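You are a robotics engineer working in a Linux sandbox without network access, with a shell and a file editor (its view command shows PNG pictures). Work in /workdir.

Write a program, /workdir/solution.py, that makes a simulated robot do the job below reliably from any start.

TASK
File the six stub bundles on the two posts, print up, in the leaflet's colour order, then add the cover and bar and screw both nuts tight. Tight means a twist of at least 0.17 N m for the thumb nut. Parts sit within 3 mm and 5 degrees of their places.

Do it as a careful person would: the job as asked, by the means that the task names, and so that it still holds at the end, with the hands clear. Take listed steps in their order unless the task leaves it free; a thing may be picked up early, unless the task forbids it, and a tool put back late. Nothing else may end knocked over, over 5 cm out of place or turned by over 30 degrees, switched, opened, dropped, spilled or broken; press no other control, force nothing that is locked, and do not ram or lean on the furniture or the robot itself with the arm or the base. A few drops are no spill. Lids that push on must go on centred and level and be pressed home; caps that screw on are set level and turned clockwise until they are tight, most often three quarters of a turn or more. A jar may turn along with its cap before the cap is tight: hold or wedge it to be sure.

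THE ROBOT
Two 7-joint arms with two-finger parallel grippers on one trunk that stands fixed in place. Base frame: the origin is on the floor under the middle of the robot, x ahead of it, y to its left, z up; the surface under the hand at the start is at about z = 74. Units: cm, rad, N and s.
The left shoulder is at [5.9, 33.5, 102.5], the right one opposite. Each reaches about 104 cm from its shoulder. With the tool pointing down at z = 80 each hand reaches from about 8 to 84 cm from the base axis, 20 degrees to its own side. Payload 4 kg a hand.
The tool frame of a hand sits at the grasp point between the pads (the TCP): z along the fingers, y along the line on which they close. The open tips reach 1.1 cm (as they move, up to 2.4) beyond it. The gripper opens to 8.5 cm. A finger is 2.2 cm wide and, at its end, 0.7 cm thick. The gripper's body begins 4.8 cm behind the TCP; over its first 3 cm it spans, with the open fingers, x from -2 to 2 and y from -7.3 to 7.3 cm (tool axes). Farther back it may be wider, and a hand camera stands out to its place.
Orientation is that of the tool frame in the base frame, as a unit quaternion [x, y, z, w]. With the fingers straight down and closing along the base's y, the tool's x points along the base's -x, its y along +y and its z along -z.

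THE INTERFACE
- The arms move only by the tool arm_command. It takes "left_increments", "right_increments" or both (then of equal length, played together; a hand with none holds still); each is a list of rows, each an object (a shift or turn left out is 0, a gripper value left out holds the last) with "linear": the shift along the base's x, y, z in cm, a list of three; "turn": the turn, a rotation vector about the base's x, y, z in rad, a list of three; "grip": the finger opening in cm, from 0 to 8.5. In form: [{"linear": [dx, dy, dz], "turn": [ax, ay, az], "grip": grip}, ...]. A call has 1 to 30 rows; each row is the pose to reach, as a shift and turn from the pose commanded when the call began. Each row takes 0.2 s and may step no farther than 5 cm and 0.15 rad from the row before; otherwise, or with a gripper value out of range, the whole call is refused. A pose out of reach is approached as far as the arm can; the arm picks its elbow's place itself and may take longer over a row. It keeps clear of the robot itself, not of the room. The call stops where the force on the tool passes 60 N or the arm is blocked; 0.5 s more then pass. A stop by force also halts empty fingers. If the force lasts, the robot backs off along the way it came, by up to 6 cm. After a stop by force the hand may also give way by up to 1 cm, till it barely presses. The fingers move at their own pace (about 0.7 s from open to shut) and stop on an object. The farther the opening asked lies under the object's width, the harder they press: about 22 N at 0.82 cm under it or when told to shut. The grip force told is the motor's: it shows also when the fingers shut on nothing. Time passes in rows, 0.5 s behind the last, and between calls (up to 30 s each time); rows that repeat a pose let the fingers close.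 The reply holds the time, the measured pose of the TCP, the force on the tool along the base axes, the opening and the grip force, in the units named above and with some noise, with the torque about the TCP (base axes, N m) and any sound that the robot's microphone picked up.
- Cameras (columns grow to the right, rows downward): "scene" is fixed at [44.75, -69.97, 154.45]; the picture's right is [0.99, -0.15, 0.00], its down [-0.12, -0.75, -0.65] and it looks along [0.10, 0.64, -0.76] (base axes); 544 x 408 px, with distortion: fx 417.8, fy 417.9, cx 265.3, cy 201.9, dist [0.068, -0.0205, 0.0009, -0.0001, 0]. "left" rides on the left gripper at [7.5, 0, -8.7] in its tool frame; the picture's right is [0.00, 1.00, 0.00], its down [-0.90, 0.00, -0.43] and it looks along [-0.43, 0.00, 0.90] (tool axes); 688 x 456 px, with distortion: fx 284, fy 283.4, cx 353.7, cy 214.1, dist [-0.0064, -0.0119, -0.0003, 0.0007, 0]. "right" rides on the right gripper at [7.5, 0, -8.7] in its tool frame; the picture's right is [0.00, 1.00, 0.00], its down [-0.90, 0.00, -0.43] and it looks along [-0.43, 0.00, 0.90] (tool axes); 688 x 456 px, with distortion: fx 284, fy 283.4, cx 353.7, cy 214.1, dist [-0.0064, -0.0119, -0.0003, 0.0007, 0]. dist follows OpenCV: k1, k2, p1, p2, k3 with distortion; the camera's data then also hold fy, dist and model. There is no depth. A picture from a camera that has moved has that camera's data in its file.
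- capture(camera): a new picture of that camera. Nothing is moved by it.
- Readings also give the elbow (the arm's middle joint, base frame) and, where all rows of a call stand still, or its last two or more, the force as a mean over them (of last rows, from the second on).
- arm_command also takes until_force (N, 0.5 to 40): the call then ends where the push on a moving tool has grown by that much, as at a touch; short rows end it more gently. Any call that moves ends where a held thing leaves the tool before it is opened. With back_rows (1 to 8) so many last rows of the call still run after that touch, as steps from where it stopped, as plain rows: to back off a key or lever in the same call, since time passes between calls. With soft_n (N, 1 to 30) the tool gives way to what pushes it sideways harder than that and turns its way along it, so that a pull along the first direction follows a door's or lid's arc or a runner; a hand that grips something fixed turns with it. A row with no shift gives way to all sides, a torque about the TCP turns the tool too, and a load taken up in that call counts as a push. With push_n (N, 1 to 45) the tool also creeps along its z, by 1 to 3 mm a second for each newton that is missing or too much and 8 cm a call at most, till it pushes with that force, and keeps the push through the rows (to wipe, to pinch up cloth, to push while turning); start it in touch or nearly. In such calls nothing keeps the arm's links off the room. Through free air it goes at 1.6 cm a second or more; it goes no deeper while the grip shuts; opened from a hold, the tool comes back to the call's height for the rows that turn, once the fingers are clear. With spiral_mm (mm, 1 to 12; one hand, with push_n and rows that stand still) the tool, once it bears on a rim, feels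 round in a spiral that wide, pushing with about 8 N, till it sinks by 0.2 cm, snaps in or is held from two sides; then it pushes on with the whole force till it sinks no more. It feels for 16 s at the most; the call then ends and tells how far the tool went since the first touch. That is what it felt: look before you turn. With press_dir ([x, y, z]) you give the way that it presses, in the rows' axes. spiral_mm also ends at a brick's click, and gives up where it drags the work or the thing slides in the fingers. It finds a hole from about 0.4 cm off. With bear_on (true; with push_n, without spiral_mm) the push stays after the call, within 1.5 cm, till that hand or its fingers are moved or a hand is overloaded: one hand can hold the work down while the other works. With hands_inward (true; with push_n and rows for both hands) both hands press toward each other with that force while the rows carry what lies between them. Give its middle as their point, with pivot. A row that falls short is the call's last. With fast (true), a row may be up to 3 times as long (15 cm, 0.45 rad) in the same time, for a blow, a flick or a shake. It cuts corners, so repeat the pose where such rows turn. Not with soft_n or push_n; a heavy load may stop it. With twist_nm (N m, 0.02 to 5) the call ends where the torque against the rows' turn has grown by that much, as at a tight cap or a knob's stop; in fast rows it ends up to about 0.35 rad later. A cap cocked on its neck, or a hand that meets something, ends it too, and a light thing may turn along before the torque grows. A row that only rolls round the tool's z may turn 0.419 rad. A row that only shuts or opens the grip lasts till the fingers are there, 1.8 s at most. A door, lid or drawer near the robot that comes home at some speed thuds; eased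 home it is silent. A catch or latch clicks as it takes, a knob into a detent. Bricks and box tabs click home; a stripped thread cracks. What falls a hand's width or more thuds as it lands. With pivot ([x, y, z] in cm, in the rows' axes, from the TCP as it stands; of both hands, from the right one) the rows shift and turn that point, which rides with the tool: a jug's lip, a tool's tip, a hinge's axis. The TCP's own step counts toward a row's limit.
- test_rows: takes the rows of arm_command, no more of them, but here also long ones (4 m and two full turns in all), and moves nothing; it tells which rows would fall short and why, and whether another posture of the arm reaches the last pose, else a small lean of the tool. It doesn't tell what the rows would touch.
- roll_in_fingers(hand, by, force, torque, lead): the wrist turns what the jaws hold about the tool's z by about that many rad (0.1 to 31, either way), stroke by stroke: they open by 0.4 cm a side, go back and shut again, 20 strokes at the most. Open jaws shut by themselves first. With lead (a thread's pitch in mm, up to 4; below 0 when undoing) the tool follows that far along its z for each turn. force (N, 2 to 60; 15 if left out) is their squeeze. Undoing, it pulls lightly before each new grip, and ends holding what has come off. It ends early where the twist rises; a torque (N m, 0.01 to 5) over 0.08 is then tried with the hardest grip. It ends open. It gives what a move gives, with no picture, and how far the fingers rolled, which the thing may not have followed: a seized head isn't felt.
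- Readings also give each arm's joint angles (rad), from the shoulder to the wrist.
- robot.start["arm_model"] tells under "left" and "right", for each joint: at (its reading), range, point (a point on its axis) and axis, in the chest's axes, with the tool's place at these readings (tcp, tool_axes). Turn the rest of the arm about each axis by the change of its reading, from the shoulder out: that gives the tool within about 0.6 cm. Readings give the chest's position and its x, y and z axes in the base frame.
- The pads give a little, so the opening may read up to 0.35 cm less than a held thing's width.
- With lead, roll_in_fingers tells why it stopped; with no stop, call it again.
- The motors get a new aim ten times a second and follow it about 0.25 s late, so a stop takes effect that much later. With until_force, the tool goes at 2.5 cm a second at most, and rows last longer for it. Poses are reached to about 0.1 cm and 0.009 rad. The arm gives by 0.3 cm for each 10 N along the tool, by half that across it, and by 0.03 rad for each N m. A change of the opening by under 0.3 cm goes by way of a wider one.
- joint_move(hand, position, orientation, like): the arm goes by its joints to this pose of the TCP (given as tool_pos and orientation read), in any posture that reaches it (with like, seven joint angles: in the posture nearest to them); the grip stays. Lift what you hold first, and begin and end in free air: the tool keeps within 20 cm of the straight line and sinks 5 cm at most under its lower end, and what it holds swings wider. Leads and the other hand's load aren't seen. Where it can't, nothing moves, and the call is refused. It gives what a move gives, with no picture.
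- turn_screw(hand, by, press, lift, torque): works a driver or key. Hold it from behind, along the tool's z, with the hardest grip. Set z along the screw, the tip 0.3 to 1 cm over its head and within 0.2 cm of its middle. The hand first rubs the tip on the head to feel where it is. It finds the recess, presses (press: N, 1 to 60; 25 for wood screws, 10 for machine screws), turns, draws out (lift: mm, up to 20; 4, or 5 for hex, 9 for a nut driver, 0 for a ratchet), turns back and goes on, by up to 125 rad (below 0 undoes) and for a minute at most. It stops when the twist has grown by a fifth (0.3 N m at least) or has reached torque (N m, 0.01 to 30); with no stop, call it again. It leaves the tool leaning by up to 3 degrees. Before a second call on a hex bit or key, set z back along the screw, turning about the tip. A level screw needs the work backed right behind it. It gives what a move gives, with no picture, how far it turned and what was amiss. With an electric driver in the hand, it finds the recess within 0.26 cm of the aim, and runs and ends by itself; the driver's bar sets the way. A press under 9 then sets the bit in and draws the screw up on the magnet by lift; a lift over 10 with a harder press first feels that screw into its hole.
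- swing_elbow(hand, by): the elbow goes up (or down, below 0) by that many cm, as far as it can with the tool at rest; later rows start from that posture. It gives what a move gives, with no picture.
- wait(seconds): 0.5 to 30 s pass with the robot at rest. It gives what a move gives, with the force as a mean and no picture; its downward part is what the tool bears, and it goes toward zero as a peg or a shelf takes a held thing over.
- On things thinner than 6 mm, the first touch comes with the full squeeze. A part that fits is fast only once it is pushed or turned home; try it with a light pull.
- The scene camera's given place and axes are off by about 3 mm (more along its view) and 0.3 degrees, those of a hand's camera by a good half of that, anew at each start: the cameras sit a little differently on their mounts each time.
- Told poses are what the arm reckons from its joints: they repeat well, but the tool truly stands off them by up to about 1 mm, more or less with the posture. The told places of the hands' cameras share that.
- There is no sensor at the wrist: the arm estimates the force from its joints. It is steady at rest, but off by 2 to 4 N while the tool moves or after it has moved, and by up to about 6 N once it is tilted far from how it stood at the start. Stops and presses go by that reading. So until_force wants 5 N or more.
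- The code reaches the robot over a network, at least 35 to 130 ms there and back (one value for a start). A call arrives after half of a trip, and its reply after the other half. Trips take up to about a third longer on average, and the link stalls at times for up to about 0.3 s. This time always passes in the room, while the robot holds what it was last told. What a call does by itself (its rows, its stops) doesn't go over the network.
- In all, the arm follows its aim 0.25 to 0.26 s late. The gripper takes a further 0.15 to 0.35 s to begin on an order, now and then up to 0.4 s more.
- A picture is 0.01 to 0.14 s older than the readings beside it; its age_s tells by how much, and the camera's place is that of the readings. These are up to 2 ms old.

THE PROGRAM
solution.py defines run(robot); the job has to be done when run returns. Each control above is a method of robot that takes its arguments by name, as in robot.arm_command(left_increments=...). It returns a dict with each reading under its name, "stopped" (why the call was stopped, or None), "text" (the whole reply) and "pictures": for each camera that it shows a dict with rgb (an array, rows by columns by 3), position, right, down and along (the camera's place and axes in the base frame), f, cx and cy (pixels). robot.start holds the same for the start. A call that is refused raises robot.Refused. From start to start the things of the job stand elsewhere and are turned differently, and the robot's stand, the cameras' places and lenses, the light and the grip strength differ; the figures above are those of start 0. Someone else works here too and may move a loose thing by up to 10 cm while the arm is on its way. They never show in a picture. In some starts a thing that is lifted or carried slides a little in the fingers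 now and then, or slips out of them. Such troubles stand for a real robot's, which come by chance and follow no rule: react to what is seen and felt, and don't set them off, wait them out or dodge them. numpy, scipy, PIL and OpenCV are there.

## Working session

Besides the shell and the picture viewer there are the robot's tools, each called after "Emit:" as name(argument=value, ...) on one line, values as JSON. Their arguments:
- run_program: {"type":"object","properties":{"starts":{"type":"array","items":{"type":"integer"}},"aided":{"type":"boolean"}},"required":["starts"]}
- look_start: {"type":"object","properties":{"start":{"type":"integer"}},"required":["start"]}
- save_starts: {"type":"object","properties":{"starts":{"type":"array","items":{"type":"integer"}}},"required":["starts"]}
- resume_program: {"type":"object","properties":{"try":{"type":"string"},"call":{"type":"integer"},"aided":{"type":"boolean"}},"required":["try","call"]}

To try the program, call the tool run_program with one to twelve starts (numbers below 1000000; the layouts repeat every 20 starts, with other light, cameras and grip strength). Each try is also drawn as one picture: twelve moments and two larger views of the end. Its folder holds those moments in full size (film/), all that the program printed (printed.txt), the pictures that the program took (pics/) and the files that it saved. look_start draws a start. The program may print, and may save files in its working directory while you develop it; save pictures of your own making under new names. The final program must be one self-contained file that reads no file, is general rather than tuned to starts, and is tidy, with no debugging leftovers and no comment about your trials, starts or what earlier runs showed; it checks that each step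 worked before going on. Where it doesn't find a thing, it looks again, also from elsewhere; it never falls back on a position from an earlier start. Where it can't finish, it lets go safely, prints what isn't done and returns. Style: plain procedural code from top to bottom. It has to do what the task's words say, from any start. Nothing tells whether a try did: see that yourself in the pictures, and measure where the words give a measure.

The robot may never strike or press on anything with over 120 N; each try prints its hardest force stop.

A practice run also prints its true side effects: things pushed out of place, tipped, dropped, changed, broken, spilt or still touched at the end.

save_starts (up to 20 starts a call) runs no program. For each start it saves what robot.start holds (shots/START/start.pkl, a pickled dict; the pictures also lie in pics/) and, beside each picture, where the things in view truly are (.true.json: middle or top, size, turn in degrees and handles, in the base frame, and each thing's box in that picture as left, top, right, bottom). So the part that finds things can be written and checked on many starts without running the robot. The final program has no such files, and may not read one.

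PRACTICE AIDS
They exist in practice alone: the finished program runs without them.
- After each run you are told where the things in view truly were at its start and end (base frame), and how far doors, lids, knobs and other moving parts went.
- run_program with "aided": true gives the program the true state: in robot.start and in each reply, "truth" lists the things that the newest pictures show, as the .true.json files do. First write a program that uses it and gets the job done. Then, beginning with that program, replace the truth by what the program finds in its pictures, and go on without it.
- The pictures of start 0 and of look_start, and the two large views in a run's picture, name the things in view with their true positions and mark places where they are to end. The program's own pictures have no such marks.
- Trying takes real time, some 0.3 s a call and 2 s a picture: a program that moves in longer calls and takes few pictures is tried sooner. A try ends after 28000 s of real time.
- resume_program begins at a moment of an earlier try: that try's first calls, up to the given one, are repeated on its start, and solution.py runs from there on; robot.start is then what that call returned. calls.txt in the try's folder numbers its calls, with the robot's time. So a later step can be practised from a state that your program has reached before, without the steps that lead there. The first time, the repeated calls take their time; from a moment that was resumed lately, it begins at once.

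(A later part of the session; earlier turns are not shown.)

Emit:
run_program(starts=[120,141,142,144,145,146,148,149,151,152,157,158], aided=true)

```text
start 120: the program ran to its end; ended at 3168 s after 1920 calls; force stops 0; side effects: none; picture: runs/013_start120/film.png
truly, at the start (base frame, cm): two-post bill file middle [45.7, 3.1, 78.4], turned -161.0 degrees; blue stub bundle middle [71.0, -33.0, 74.4], turned 55.0 degrees; yellow stub bundle middle [62.5, 14.0, 74.4], turned -92.0 degrees; orange stub bundle middle [67.6, -3.7, 74.4], turned -120.0 degrees; green stub bundle middle [49.3, 31.9, 74.4], turned -165.0 degrees; pink stub bundle middle [45.5, 17.7, 74.4], turned 13.0 degrees; purple stub bundle middle [46.7, -33.9, 74.4], turned 32.0 degrees; red file cover middle [77.8, 19.4, 75.3], turned -117.0 degrees; clamp bar middle [84.1, 16.1, 75.4], turned -117.0 degrees; thumb nut middle [76.9, 5.0, 74.7], turned -15.0 degrees; thumb nut middle [55.8, -9.2, 74.7], turned 117.0 degrees
truly, at the end (base frame, cm): two-post bill file middle [45.7, 3.1, 78.4], turned -161.0 degrees; blue stub bundle middle [45.7, 3.1, 75.8], turned -161.0 degrees; yellow stub bundle middle [45.6, 3.2, 76.7], turned -161.0 degrees; orange stub bundle middle [45.6, 3.1, 77.6], turned -161.0 degrees; green stub bundle middle [45.8, 3.1, 78.5], turned -161.0 degrees; pink stub bundle middle [45.7, 3.1, 79.4], turned -161.0 degrees; purple stub bundle middle [45.7, 3.2, 80.3], turned -161.0 degrees; red file cover middle [45.7, 3.1, 80.9], turned -161.0 degrees; clamp bar middle [46.3, 1.6, 81.3], turned -161.0 degrees; thumb nut middle [49.5, 2.8, 82.7], turned 41.0 degrees; thumb nut middle [41.9, 3.9, 81.8], turned 112.0 degrees
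Stopped: second nut could not be put on the file. Not on the file: second nut. Nuts not tight: 2.

start 141: the program ran to its end; ended at 922 s after 506 calls; force stops 0; side effects: none; picture: runs/013_start141/film.png
truly, at the start (base frame, cm): two-post bill file middle [72.0, -9.6, 78.4], turned 168.0 degrees; blue stub bundle middle [34.5, -34.0, 74.4], turned 37.0 degrees; yellow stub bundle middle [56.9, 11.9, 74.4], turned -86.0 degrees; orange stub bundle middle [68.5, -23.9, 74.4], turned -33.0 degrees; green stub bundle middle [59.9, 32.3, 74.4], turned -66.0 degrees; pink stub bundle middle [43.4, 12.4, 74.4], turned -75.0 degrees; purple stub bundle middle [46.0, -9.2, 74.4], turned -161.0 degrees; red file cover middle [71.6, 15.8, 75.3], turned -96.0 degrees; clamp bar middle [78.6, 15.0, 75.4], turned -96.0 degrees; thumb nut middle [57.8, -39.6, 74.7], turned 72.0 degrees; thumb nut middle [69.6, -37.8, 74.7], turned -121.0 degrees; cover rest middle [74.4, 15.5, 74.6], turned -96.0 degrees
truly, at the end (base frame, cm): two-post bill file middle [72.0, -9.6, 78.4], turned 168.0 degrees; blue stub bundle middle [72.1, -9.7, 75.8], turned 168.0 degrees; yellow stub bundle middle [72.0, -9.6, 76.7], turned 168.0 degrees; orange stub bundle middle [72.1, -9.6, 77.6], turned 168.0 degrees; green stub bundle middle [72.0, -9.7, 78.5], turned 168.0 degrees; pink stub bundle middle [73.8, -5.2, 76.7], turned 165.0 degrees; purple stub bundle middle [46.0, -9.2, 74.4], turned -161.0 degrees; red file cover middle [71.6, 15.8, 75.3], turned -96.0 degrees; clamp bar middle [78.6, 15.0, 75.4], turned -96.0 degrees; thumb nut middle [57.8, -39.6, 74.7], turned 72.0 degrees; thumb nut middle [69.6, -37.8, 74.7], turned -121.0 degrees
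Stopped: pink could not be put on the file. Not on the file: pink, purple, cover, bar, first nut, second nut. Nuts not tight: 2.

start 142: the program ran to its end; ended at 1382 s after 799 calls; force stops 0; side effects: none; picture: runs/013_start142/film.png
truly, at the start (base frame, cm): two-post bill file middle [51.3, -29.3, 78.4], turned 2.0 degrees; blue stub bundle middle [65.8, -47.3, 74.4], turned 163.0 degrees; yellow stub bundle middle [55.9, 23.3, 74.4], turned 54.0 degrees; orange stub bundle middle [76.3, -32.8, 74.4], turned 70.0 degrees; green stub bundle middle [73.4, 28.7, 74.4], turned 148.0 degrees; pink stub bundle middle [42.8, 3.3, 74.4], turned 153.0 degrees; purple stub bundle middle [70.8, -10.1, 74.4], turned -81.0 degrees; red file cover middle [79.1, 11.9, 75.3], turned -90.0 degrees; clamp bar middle [86.2, 11.9, 75.4], turned -90.0 degrees; thumb nut middle [53.6, -14.5, 74.7], turned -86.0 degrees; thumb nut middle [74.4, -21.0, 74.7], turned -79.0 degrees
truly, at the end (base frame, cm): two-post bill file middle [51.3, -29.3, 78.4], turned 2.0 degrees; blue stub bundle middle [51.2, -29.3, 75.8], turned 2.0 degrees; yellow stub bundle middle [51.2, -29.4, 76.7], turned 3.0 degrees; orange stub bundle middle [51.2, -29.4, 77.6], turned 2.0 degrees; green stub bundle middle [51.3, -29.3, 78.5], turned 2.0 degrees; pink stub bundle middle [51.2, -29.3, 79.4], turned 2.0 degrees; purple stub bundle middle [51.3, -29.4, 80.3], turned 2.0 degrees; red file cover middle [51.3, -29.3, 80.9], turned 2.0 degrees; clamp bar middle [51.3, -27.7, 81.3], turned -178.0 degrees; thumb nut middle [54.7, -27.6, 82.7], turned -173.0 degrees; thumb nut middle [47.7, -27.9, 82.7], turned -52.0 degrees
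Stopped: a nut did not come tight. Not on the file: nothing. Nuts not tight: 2.

start 144: the program ran to its end; ended at 928 s after 606 calls; force stops 0; side effects: none; picture: runs/013_start144/film.png
truly, at the start (base frame, cm): two-post bill file middle [65.6, -13.8, 78.4], turned -11.0 degrees; blue stub bundle middle [77.5, -43.3, 74.4], turned -163.0 degrees; yellow stub bundle middle [58.4, 15.7, 74.4], turned 177.0 degrees; orange stub bundle middle [58.9, -31.5, 74.4], turned 77.0 degrees; green stub bundle middle [40.9, 22.2, 74.4], turned 60.0 degrees; pink stub bundle middle [40.1, -12.2, 74.4], turned -17.0 degrees; purple stub bundle middle [39.3, -26.4, 74.4], turned -84.0 degrees; red file cover middle [71.7, 7.0, 75.3], turned -90.0 degrees; clamp bar middle [78.8, 7.0, 75.4], turned -90.0 degrees; thumb nut middle [64.1, 0.1, 74.7], turned 118.0 degrees; thumb nut middle [78.3, -27.1, 74.7], turned 53.0 degrees; cover rest middle [74.5, 7.0, 74.6], turned -90.0 degrees
truly, at the end (base frame, cm): two-post bill file middle [65.6, -13.8, 78.4], turned -11.0 degrees; blue stub bundle middle [65.7, -13.7, 75.8], turned -11.0 degrees; yellow stub bundle middle [65.7, -13.8, 76.7], turned -11.0 degrees; orange stub bundle middle [65.7, -13.7, 77.6], turned -11.0 degrees; green stub bundle middle [65.5, -13.8, 78.5], turned -11.0 degrees; pink stub bundle middle [65.5, -13.8, 79.4], turned -12.0 degrees; purple stub bundle middle [65.6, -13.9, 80.3], turned -11.0 degrees; red file cover middle [65.6, -13.8, 80.9], turned -12.0 degrees; clamp bar middle [66.0, -12.2, 81.3], turned 168.0 degrees; thumb nut middle [62.5, -11.5, 82.7], turned 109.0 degrees; thumb nut middle [69.4, -12.9, 82.7], turned 71.0 degrees
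Stopped: a nut did not come tight. Not on the file: nothing. Nuts not tight: 2.

start 145: the program ran to its end; ended at 3981 s after 2314 calls; force stops 0; side effects: none; picture: runs/013_start145/film.png
truly, at the start (base frame, cm): two-post bill file middle [70.2, -7.8, 78.4], turned -24.0 degrees; blue stub bundle middle [66.2, -57.9, 74.4], turned -99.0 degrees; yellow stub bundle middle [65.5, 13.2, 74.4], turned -77.0 degrees; orange stub bundle middle [66.7, -33.9, 74.4], turned -85.0 degrees; green stub bundle middle [53.3, 34.9, 74.4], turned -1.0 degrees; pink stub bundle middle [50.6, 4.6, 74.4], turned -177.0 degrees; purple stub bundle middle [46.9, -17.1, 74.4], turned -74.0 degrees; red file cover middle [75.7, 16.8, 75.3], turned -89.0 degrees; clamp bar middle [82.8, 17.0, 75.4], turned -89.0 degrees; thumb nut middle [75.6, -22.5, 74.7], turned 55.0 degrees; thumb nut middle [77.2, -33.0, 74.7], turned 49.0 degrees; cover rest middle [78.5, 16.9, 74.6], turned -89.0 degrees
truly, at the end (base frame, cm): two-post bill file middle [70.2, -7.8, 78.4], turned -24.0 degrees; blue stub bundle middle [70.3, -7.9, 75.8], turned -23.0 degrees; yellow stub bundle middle [70.3, -7.8, 76.7], turned -23.0 degrees; orange stub bundle middle [70.3, -7.9, 77.6], turned -23.0 degrees; green stub bundle middle [70.3, -7.8, 78.5], turned -23.0 degrees; pink stub bundle middle [70.2, -7.8, 79.4], turned -23.0 degrees; purple stub bundle middle [70.2, -7.8, 80.3], turned -23.0 degrees; red file cover middle [70.3, -7.8, 80.9], turned -22.0 degrees; clamp bar middle [70.9, -6.3, 81.3], turned 157.0 degrees; thumb nut middle [74.1, -9.9, 82.0], turned -6.0 degrees; thumb nut middle [77.2, -33.0, 74.7], turned 49.0 degrees
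Stopped: first nut could not be put on the file. Not on the file: first nut, second nut. Nuts not tight: 2.

start 146: the program ran to its end; ended at 3497 s after 2108 calls; force stops 0; side effects: none; picture: runs/013_start146/film.png
truly, at the start (base frame, cm): two-post bill file middle [42.0, 16.5, 78.4], turned -158.0 degrees; blue stub bundle middle [61.3, -34.0, 74.4], turned 21.0 degrees; yellow stub bundle middle [58.1, 12.2, 74.4], turned -79.0 degrees; orange stub bundle middle [67.3, -13.4, 74.4], turned -128.0 degrees; green stub bundle middle [61.3, 33.5, 74.4], turned -106.0 degrees; pink stub bundle middle [39.2, 39.5, 74.4], turned -114.0 degrees; purple stub bundle middle [44.7, -31.3, 74.4], turned -100.0 degrees; red file cover middle [75.4, 19.1, 75.3], turned -66.0 degrees; clamp bar middle [81.8, 22.0, 75.4], turned -66.0 degrees; thumb nut middle [50.1, -9.1, 74.7], turned 74.0 degrees; thumb nut middle [44.3, -3.2, 74.7], turned 151.0 degrees; cover rest middle [77.9, 20.3, 74.6], turned -66.0 degrees
truly, at the end (base frame, cm): two-post bill file middle [42.0, 16.5, 78.4], turned -158.0 degrees; blue stub bundle middle [42.0, 16.4, 75.8], turned -158.0 degrees; yellow stub bundle middle [42.0, 16.5, 76.7], turned -158.0 degrees; orange stub bundle middle [42.0, 16.5, 77.6], turned -157.0 degrees; green stub bundle middle [42.0, 16.4, 78.5], turned -158.0 degrees; pink stub bundle middle [42.0, 16.5, 79.4], turned -158.0 degrees; purple stub bundle middle [42.0, 16.6, 80.3], turned -158.0 degrees; red file cover middle [42.0, 16.4, 80.9], turned -158.0 degrees; clamp bar middle [42.5, 14.9, 81.3], turned 22.0 degrees; thumb nut middle [50.1, -9.1, 74.7], turned 74.0 degrees; thumb nut middle [44.8, 20.0, 81.8], turned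 173.0 degrees
Stopped: first nut could not be put on the file. Not on the file: first nut, second nut. Nuts not tight: 2.

start 148: the program ran to its end; ended at 1333 s after 758 calls; force stops 0; side effects: none; picture: runs/013_start148/film.png
truly, at the start (base frame, cm): two-post bill file middle [62.1, -12.8, 78.4], turned -105.0 degrees; blue stub bundle middle [70.4, -42.6, 74.4], turned 80.0 degrees; yellow stub bundle middle [60.8, 6.8, 74.4], turned -77.0 degrees; orange stub bundle middle [37.7, -31.8, 74.4], turned -127.0 degrees; green stub bundle middle [39.8, 15.6, 74.4], turned -84.0 degrees; pink stub bundle middle [43.6, -6.4, 74.4], turned -149.0 degrees; purple stub bundle middle [58.1, -32.2, 74.4], turned 100.0 degrees; red file cover middle [74.8, 14.7, 75.3], turned -115.0 degrees; clamp bar middle [81.2, 11.6, 75.4], turned -115.0 degrees; thumb nut middle [77.3, -9.1, 74.7], turned -84.0 degrees; thumb nut middle [78.2, -33.5, 74.7], turned -180.0 degrees
truly, at the end (base frame, cm): two-post bill file middle [62.1, -12.8, 78.4], turned -105.0 degrees; blue stub bundle middle [62.1, -12.8, 75.8], turned -105.0 degrees; yellow stub bundle middle [62.1, -12.9, 76.7], turned -105.0 degrees; orange stub bundle middle [62.1, -12.8, 77.6], turned -105.0 degrees; green stub bundle middle [62.0, -12.8, 78.5], turned -105.0 degrees; pink stub bundle middle [62.1, -12.9, 79.4], turned -105.0 degrees; purple stub bundle middle [62.0, -12.8, 80.3], turned -105.0 degrees; red file cover middle [62.0, -12.8, 80.9], turned -104.0 degrees; clamp bar middle [63.5, -13.2, 81.3], turned -105.0 degrees; thumb nut middle [64.5, -9.8, 82.7], turned 113.0 degrees; thumb nut middle [62.7, -16.6, 82.7], turned -172.0 degrees
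Stopped: a nut did not come tight. Not on the file: nothing. Nuts not tight: 2.

start 149: the program ran to its end; ended at 982 s after 663 calls; force stops 0; side effects: none; picture: runs/013_start149/film.png
truly, at the start (base frame, cm): two-post bill file middle [70.0, -12.6, 78.4], turned -80.0 degrees; blue stub bundle middle [44.6, -45.1, 74.4], turned 179.0 degrees; yellow stub bundle middle [49.8, -13.7, 74.4], turned 158.0 degrees; orange stub bundle middle [70.3, -43.5, 74.4], turned -80.0 degrees; green stub bundle middle [71.7, 31.1, 74.4], turned 144.0 degrees; pink stub bundle middle [64.8, 7.3, 74.4], turned -84.0 degrees; purple stub bundle middle [60.1, -37.2, 74.4], turned -95.0 degrees; red file cover middle [82.2, 11.1, 75.3], turned -123.0 degrees; clamp bar middle [88.1, 7.2, 75.4], turned -123.0 degrees; thumb nut middle [52.8, -28.4, 74.7], turned 33.0 degrees; thumb nut middle [56.5, -23.8, 74.7], turned 176.0 degrees
truly, at the end (base frame, cm): two-post bill file middle [70.0, -12.6, 78.4], turned -80.0 degrees; blue stub bundle middle [70.0, -12.6, 75.8], turned -80.0 degrees; yellow stub bundle middle [70.0, -12.5, 76.7], turned -80.0 degrees; orange stub bundle middle [70.1, -12.6, 77.6], turned -80.0 degrees; green stub bundle middle [69.9, -12.6, 78.5], turned -80.0 degrees; pink stub bundle middle [70.0, -12.6, 79.4], turned -80.0 degrees; purple stub bundle middle [70.0, -12.5, 80.3], turned -81.0 degrees
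Stopped: a nut did not come tight. Not on the file: nothing. Nuts not tight: 2.

start 151: the program ran to its end; ended at 1120 s after 681 calls; force stops 0; side effects: none; picture: runs/013_start151/film.png
truly, at the start (base frame, cm): two-post bill file middle [67.6, -13.9, 78.4], turned -32.0 degrees; blue stub bundle middle [49.5, -44.6, 74.4], turned 1.0 degrees; yellow stub bundle middle [57.9, 5.5, 74.4], turned -102.0 degrees; orange stub bundle middle [46.8, -12.7, 74.4], turned 178.0 degrees; green stub bundle middle [78.2, 24.7, 74.4], turned 9.0 degrees; pink stub bundle middle [56.4, 24.2, 74.4], turned 115.0 degrees; purple stub bundle middle [42.2, -30.3, 74.4], turned -100.0 degrees; red file cover middle [73.9, 8.5, 75.3], turned -74.0 degrees; clamp bar middle [80.7, 10.5, 75.4], turned -74.0 degrees; thumb nut middle [54.3, -31.0, 74.7], turned -97.0 degrees; thumb nut middle [69.2, -31.2, 74.7], turned 143.0 degrees
truly, at the end (base frame, cm): two-post bill file middle [67.6, -13.9, 78.4], turned -32.0 degrees; blue stub bundle middle [67.7, -13.9, 75.8], turned -32.0 degrees; yellow stub bundle middle [67.7, -13.8, 76.7], turned -32.0 degrees; orange stub bundle middle [67.7, -13.8, 77.6], turned -32.0 degrees; green stub bundle middle [67.7, -13.8, 78.5], turned -32.0 degrees; pink stub bundle middle [67.6, -13.9, 79.4], turned -33.0 degrees; purple stub bundle middle [67.7, -13.8, 80.3], turned -32.0 degrees; red file cover middle [67.7, -13.8, 80.9], turned -32.0 degrees; clamp bar middle [68.4, -12.5, 81.3], turned -32.0 degrees; thumb nut middle [65.5, -10.7, 82.7], turned -84.0 degrees
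Stopped: a nut did not come tight. Not on the file: nothing. Nuts not tight: 2.

start 152: the program ran to its end; ended at 949 s after 616 calls; force stops 0; side effects: none; picture: runs/013_start152/film.png
truly, at the start (base frame, cm): two-post bill file middle [65.6, -6.5, 78.4], turned -7.0 degrees; blue stub bundle middle [67.6, -20.8, 74.4], turned -146.0 degrees; yellow stub bundle middle [54.8, 17.0, 74.4], turned 109.0 degrees; orange stub bundle middle [57.1, -41.1, 74.4], turned 101.0 degrees; green stub bundle middle [79.6, 27.7, 74.4], turned -159.0 degrees; pink stub bundle middle [40.0, 33.0, 74.4], turned 124.0 degrees; purple stub bundle middle [42.8, -17.9, 74.4], turned 27.0 degrees; red file cover middle [71.7, 12.0, 75.3], turned -90.0 degrees; clamp bar middle [78.8, 12.0, 75.4], turned -90.0 degrees; thumb nut middle [69.4, -53.5, 74.7], turned -148.0 degrees; thumb nut middle [67.5, -33.5, 74.7], turned 130.0 degrees; cover rest middle [74.5, 12.0, 74.6], turned -90.0 degrees
truly, at the end (base frame, cm): two-post bill file middle [65.6, -6.5, 78.4], turned -8.0 degrees; blue stub bundle middle [65.6, -6.5, 75.8], turned -7.0 degrees; yellow stub bundle middle [65.5, -6.6, 76.7], turned -8.0 degrees; orange stub bundle middle [65.6, -6.6, 77.6], turned -8.0 degrees; green stub bundle middle [65.5, -6.6, 78.5], turned -8.0 degrees; pink stub bundle middle [65.5, -6.5, 79.4], turned -8.0 degrees; purple stub bundle middle [65.5, -6.5, 80.3], turned -8.0 degrees; red file cover middle [65.5, -6.6, 80.9], turned -8.0 degrees; clamp bar middle [65.9, -4.9, 81.3], turned -8.0 degrees; thumb nut middle [62.3, -4.5, 82.7], turned -31.0 degrees; thumb nut middle [69.3, -5.4, 82.7], turned 138.0 degrees
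Stopped: a nut did not come tight. Not on the file: nothing. Nuts not tight: 2.

start 157: the program ran to its end; ended at 1200 s after 775 calls; force stops 0; side effects: none; picture: runs/013_start157/film.png
truly, at the start (base frame, cm): two-post bill file middle [62.6, 6.4, 78.4], turned -175.0 degrees; blue stub bundle middle [75.3, -17.0, 74.4], turned -91.0 degrees; yellow stub bundle middle [62.1, 21.6, 74.4], turned -87.0 degrees; orange stub bundle middle [46.9, 4.3, 74.4], turned 102.0 degrees; green stub bundle middle [48.8, 43.9, 74.4], turned 115.0 degrees; pink stub bundle middle [47.0, 22.6, 74.4], turned -96.0 degrees; purple stub bundle middle [53.2, -8.9, 74.4], turned 6.0 degrees; red file cover middle [73.1, 29.9, 75.3], turned -64.0 degrees; clamp bar middle [79.4, 33.0, 75.4], turned -64.0 degrees; thumb nut middle [77.7, -32.1, 74.7], turned -98.0 degrees; thumb nut middle [69.9, 18.3, 74.7], turned -72.0 degrees; filing leaflet middle [92.5, -4.4, 87.3], turned -88.0 degrees
truly, at the end (base frame, cm): two-post bill file middle [62.7, 6.4, 78.4], turned -175.0 degrees; blue stub bundle middle [62.7, 6.3, 75.8], turned -175.0 degrees; yellow stub bundle middle [62.7, 6.4, 76.7], turned -175.0 degrees; orange stub bundle middle [62.7, 6.4, 77.6], turned -175.0 degrees; green stub bundle middle [62.7, 6.4, 78.5], turned -175.0 degrees; pink stub bundle middle [62.6, 6.3, 79.4], turned -175.0 degrees; purple stub bundle middle [62.7, 6.4, 80.3], turned -175.0 degrees; red file cover middle [62.7, 6.3, 80.9], turned -175.0 degrees; clamp bar middle [62.8, 4.7, 81.3], turned 5.0 degrees; thumb nut middle [59.3, 4.5, 82.7], turned -78.0 degrees; thumb nut middle [66.3, 5.1, 82.7], turned -90.0 degrees
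Stopped: a nut did not come tight. Not on the file: nothing. Nuts not tight: 2.

start 158: the program ran to its end; ended at 959 s after 519 calls; force stops 0; side effects: none; picture: runs/013_start158/film.png
truly, at the start (base frame, cm): two-post bill file middle [62.3, -25.6, 78.4], turned -91.0 degrees; blue stub bundle middle [37.7, -50.1, 74.4], turned -77.0 degrees; yellow stub bundle middle [64.0, -3.6, 74.4], turned -97.0 degrees; orange stub bundle middle [71.9, -45.4, 74.4], turned -92.0 degrees; green stub bundle middle [59.3, 15.9, 74.4], turned -58.0 degrees; pink stub bundle middle [52.6, -3.1, 74.4], turned 94.0 degrees; purple stub bundle middle [42.9, -25.7, 74.4], turned -169.0 degrees; red file cover middle [77.1, -2.0, 75.3], turned -104.0 degrees; clamp bar middle [84.0, -3.7, 75.4], turned -104.0 degrees; thumb nut middle [73.9, -17.6, 74.7], turned 113.0 degrees; thumb nut middle [76.6, -25.4, 74.7], turned -73.0 degrees
truly, at the end (base frame, cm): two-post bill file middle [62.3, -25.6, 78.4], turned -91.0 degrees; blue stub bundle middle [62.4, -25.6, 75.8], turned -91.0 degrees; yellow stub bundle middle [62.4, -25.6, 76.7], turned -91.0 degrees; orange stub bundle middle [62.4, -25.5, 77.6], turned -91.0 degrees; green stub bundle middle [62.4, -25.5, 78.5], turned -91.0 degrees; pink stub bundle middle [62.3, -25.6, 79.4], turned -91.0 degrees; purple stub bundle middle [62.3, -25.6, 80.3], turned -91.0 degrees; red file cover middle [58.1, -26.6, 76.7], turned -91.0 degrees; clamp bar middle [84.0, -3.7, 75.4], turned -104.0 degrees; thumb nut middle [73.9, -17.6, 74.7], turned 113.0 degrees; thumb nut middle [76.6, -25.4, 74.7], turned -73.0 degrees
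Stopped: cover could not be put on the file. Not on the file: cover, bar, first nut, second nut. Nuts not tight: 2.
```

```bash
cd /workdir; ls; ls runs | tail -30; wc -l dev/s*.py
```

```text
dev
m1.png
pics
runs
shots
solution.py
start0
tmp
010_start114
010_start115
010_start116
010_start117
010_start119
011_start120
011_start122
011_start124
011_start126
011_start128
011_start129
011_start131
011_start132
011_start133
011_start134
011_start138
011_start139
012_start133
013_start120
013_start141
013_start142
013_start144
013_start145
013_start146
013_start148
013_start149
013_start151
013_start152
013_start157
013_start158
  172 dev/s0_head.py
  484 dev/s1_vision.py
  227 dev/s2_motion.py
  217 dev/s3_plan.py
  255 dev/s4_look.py
  405 dev/s5_job.py
 1760 total
```

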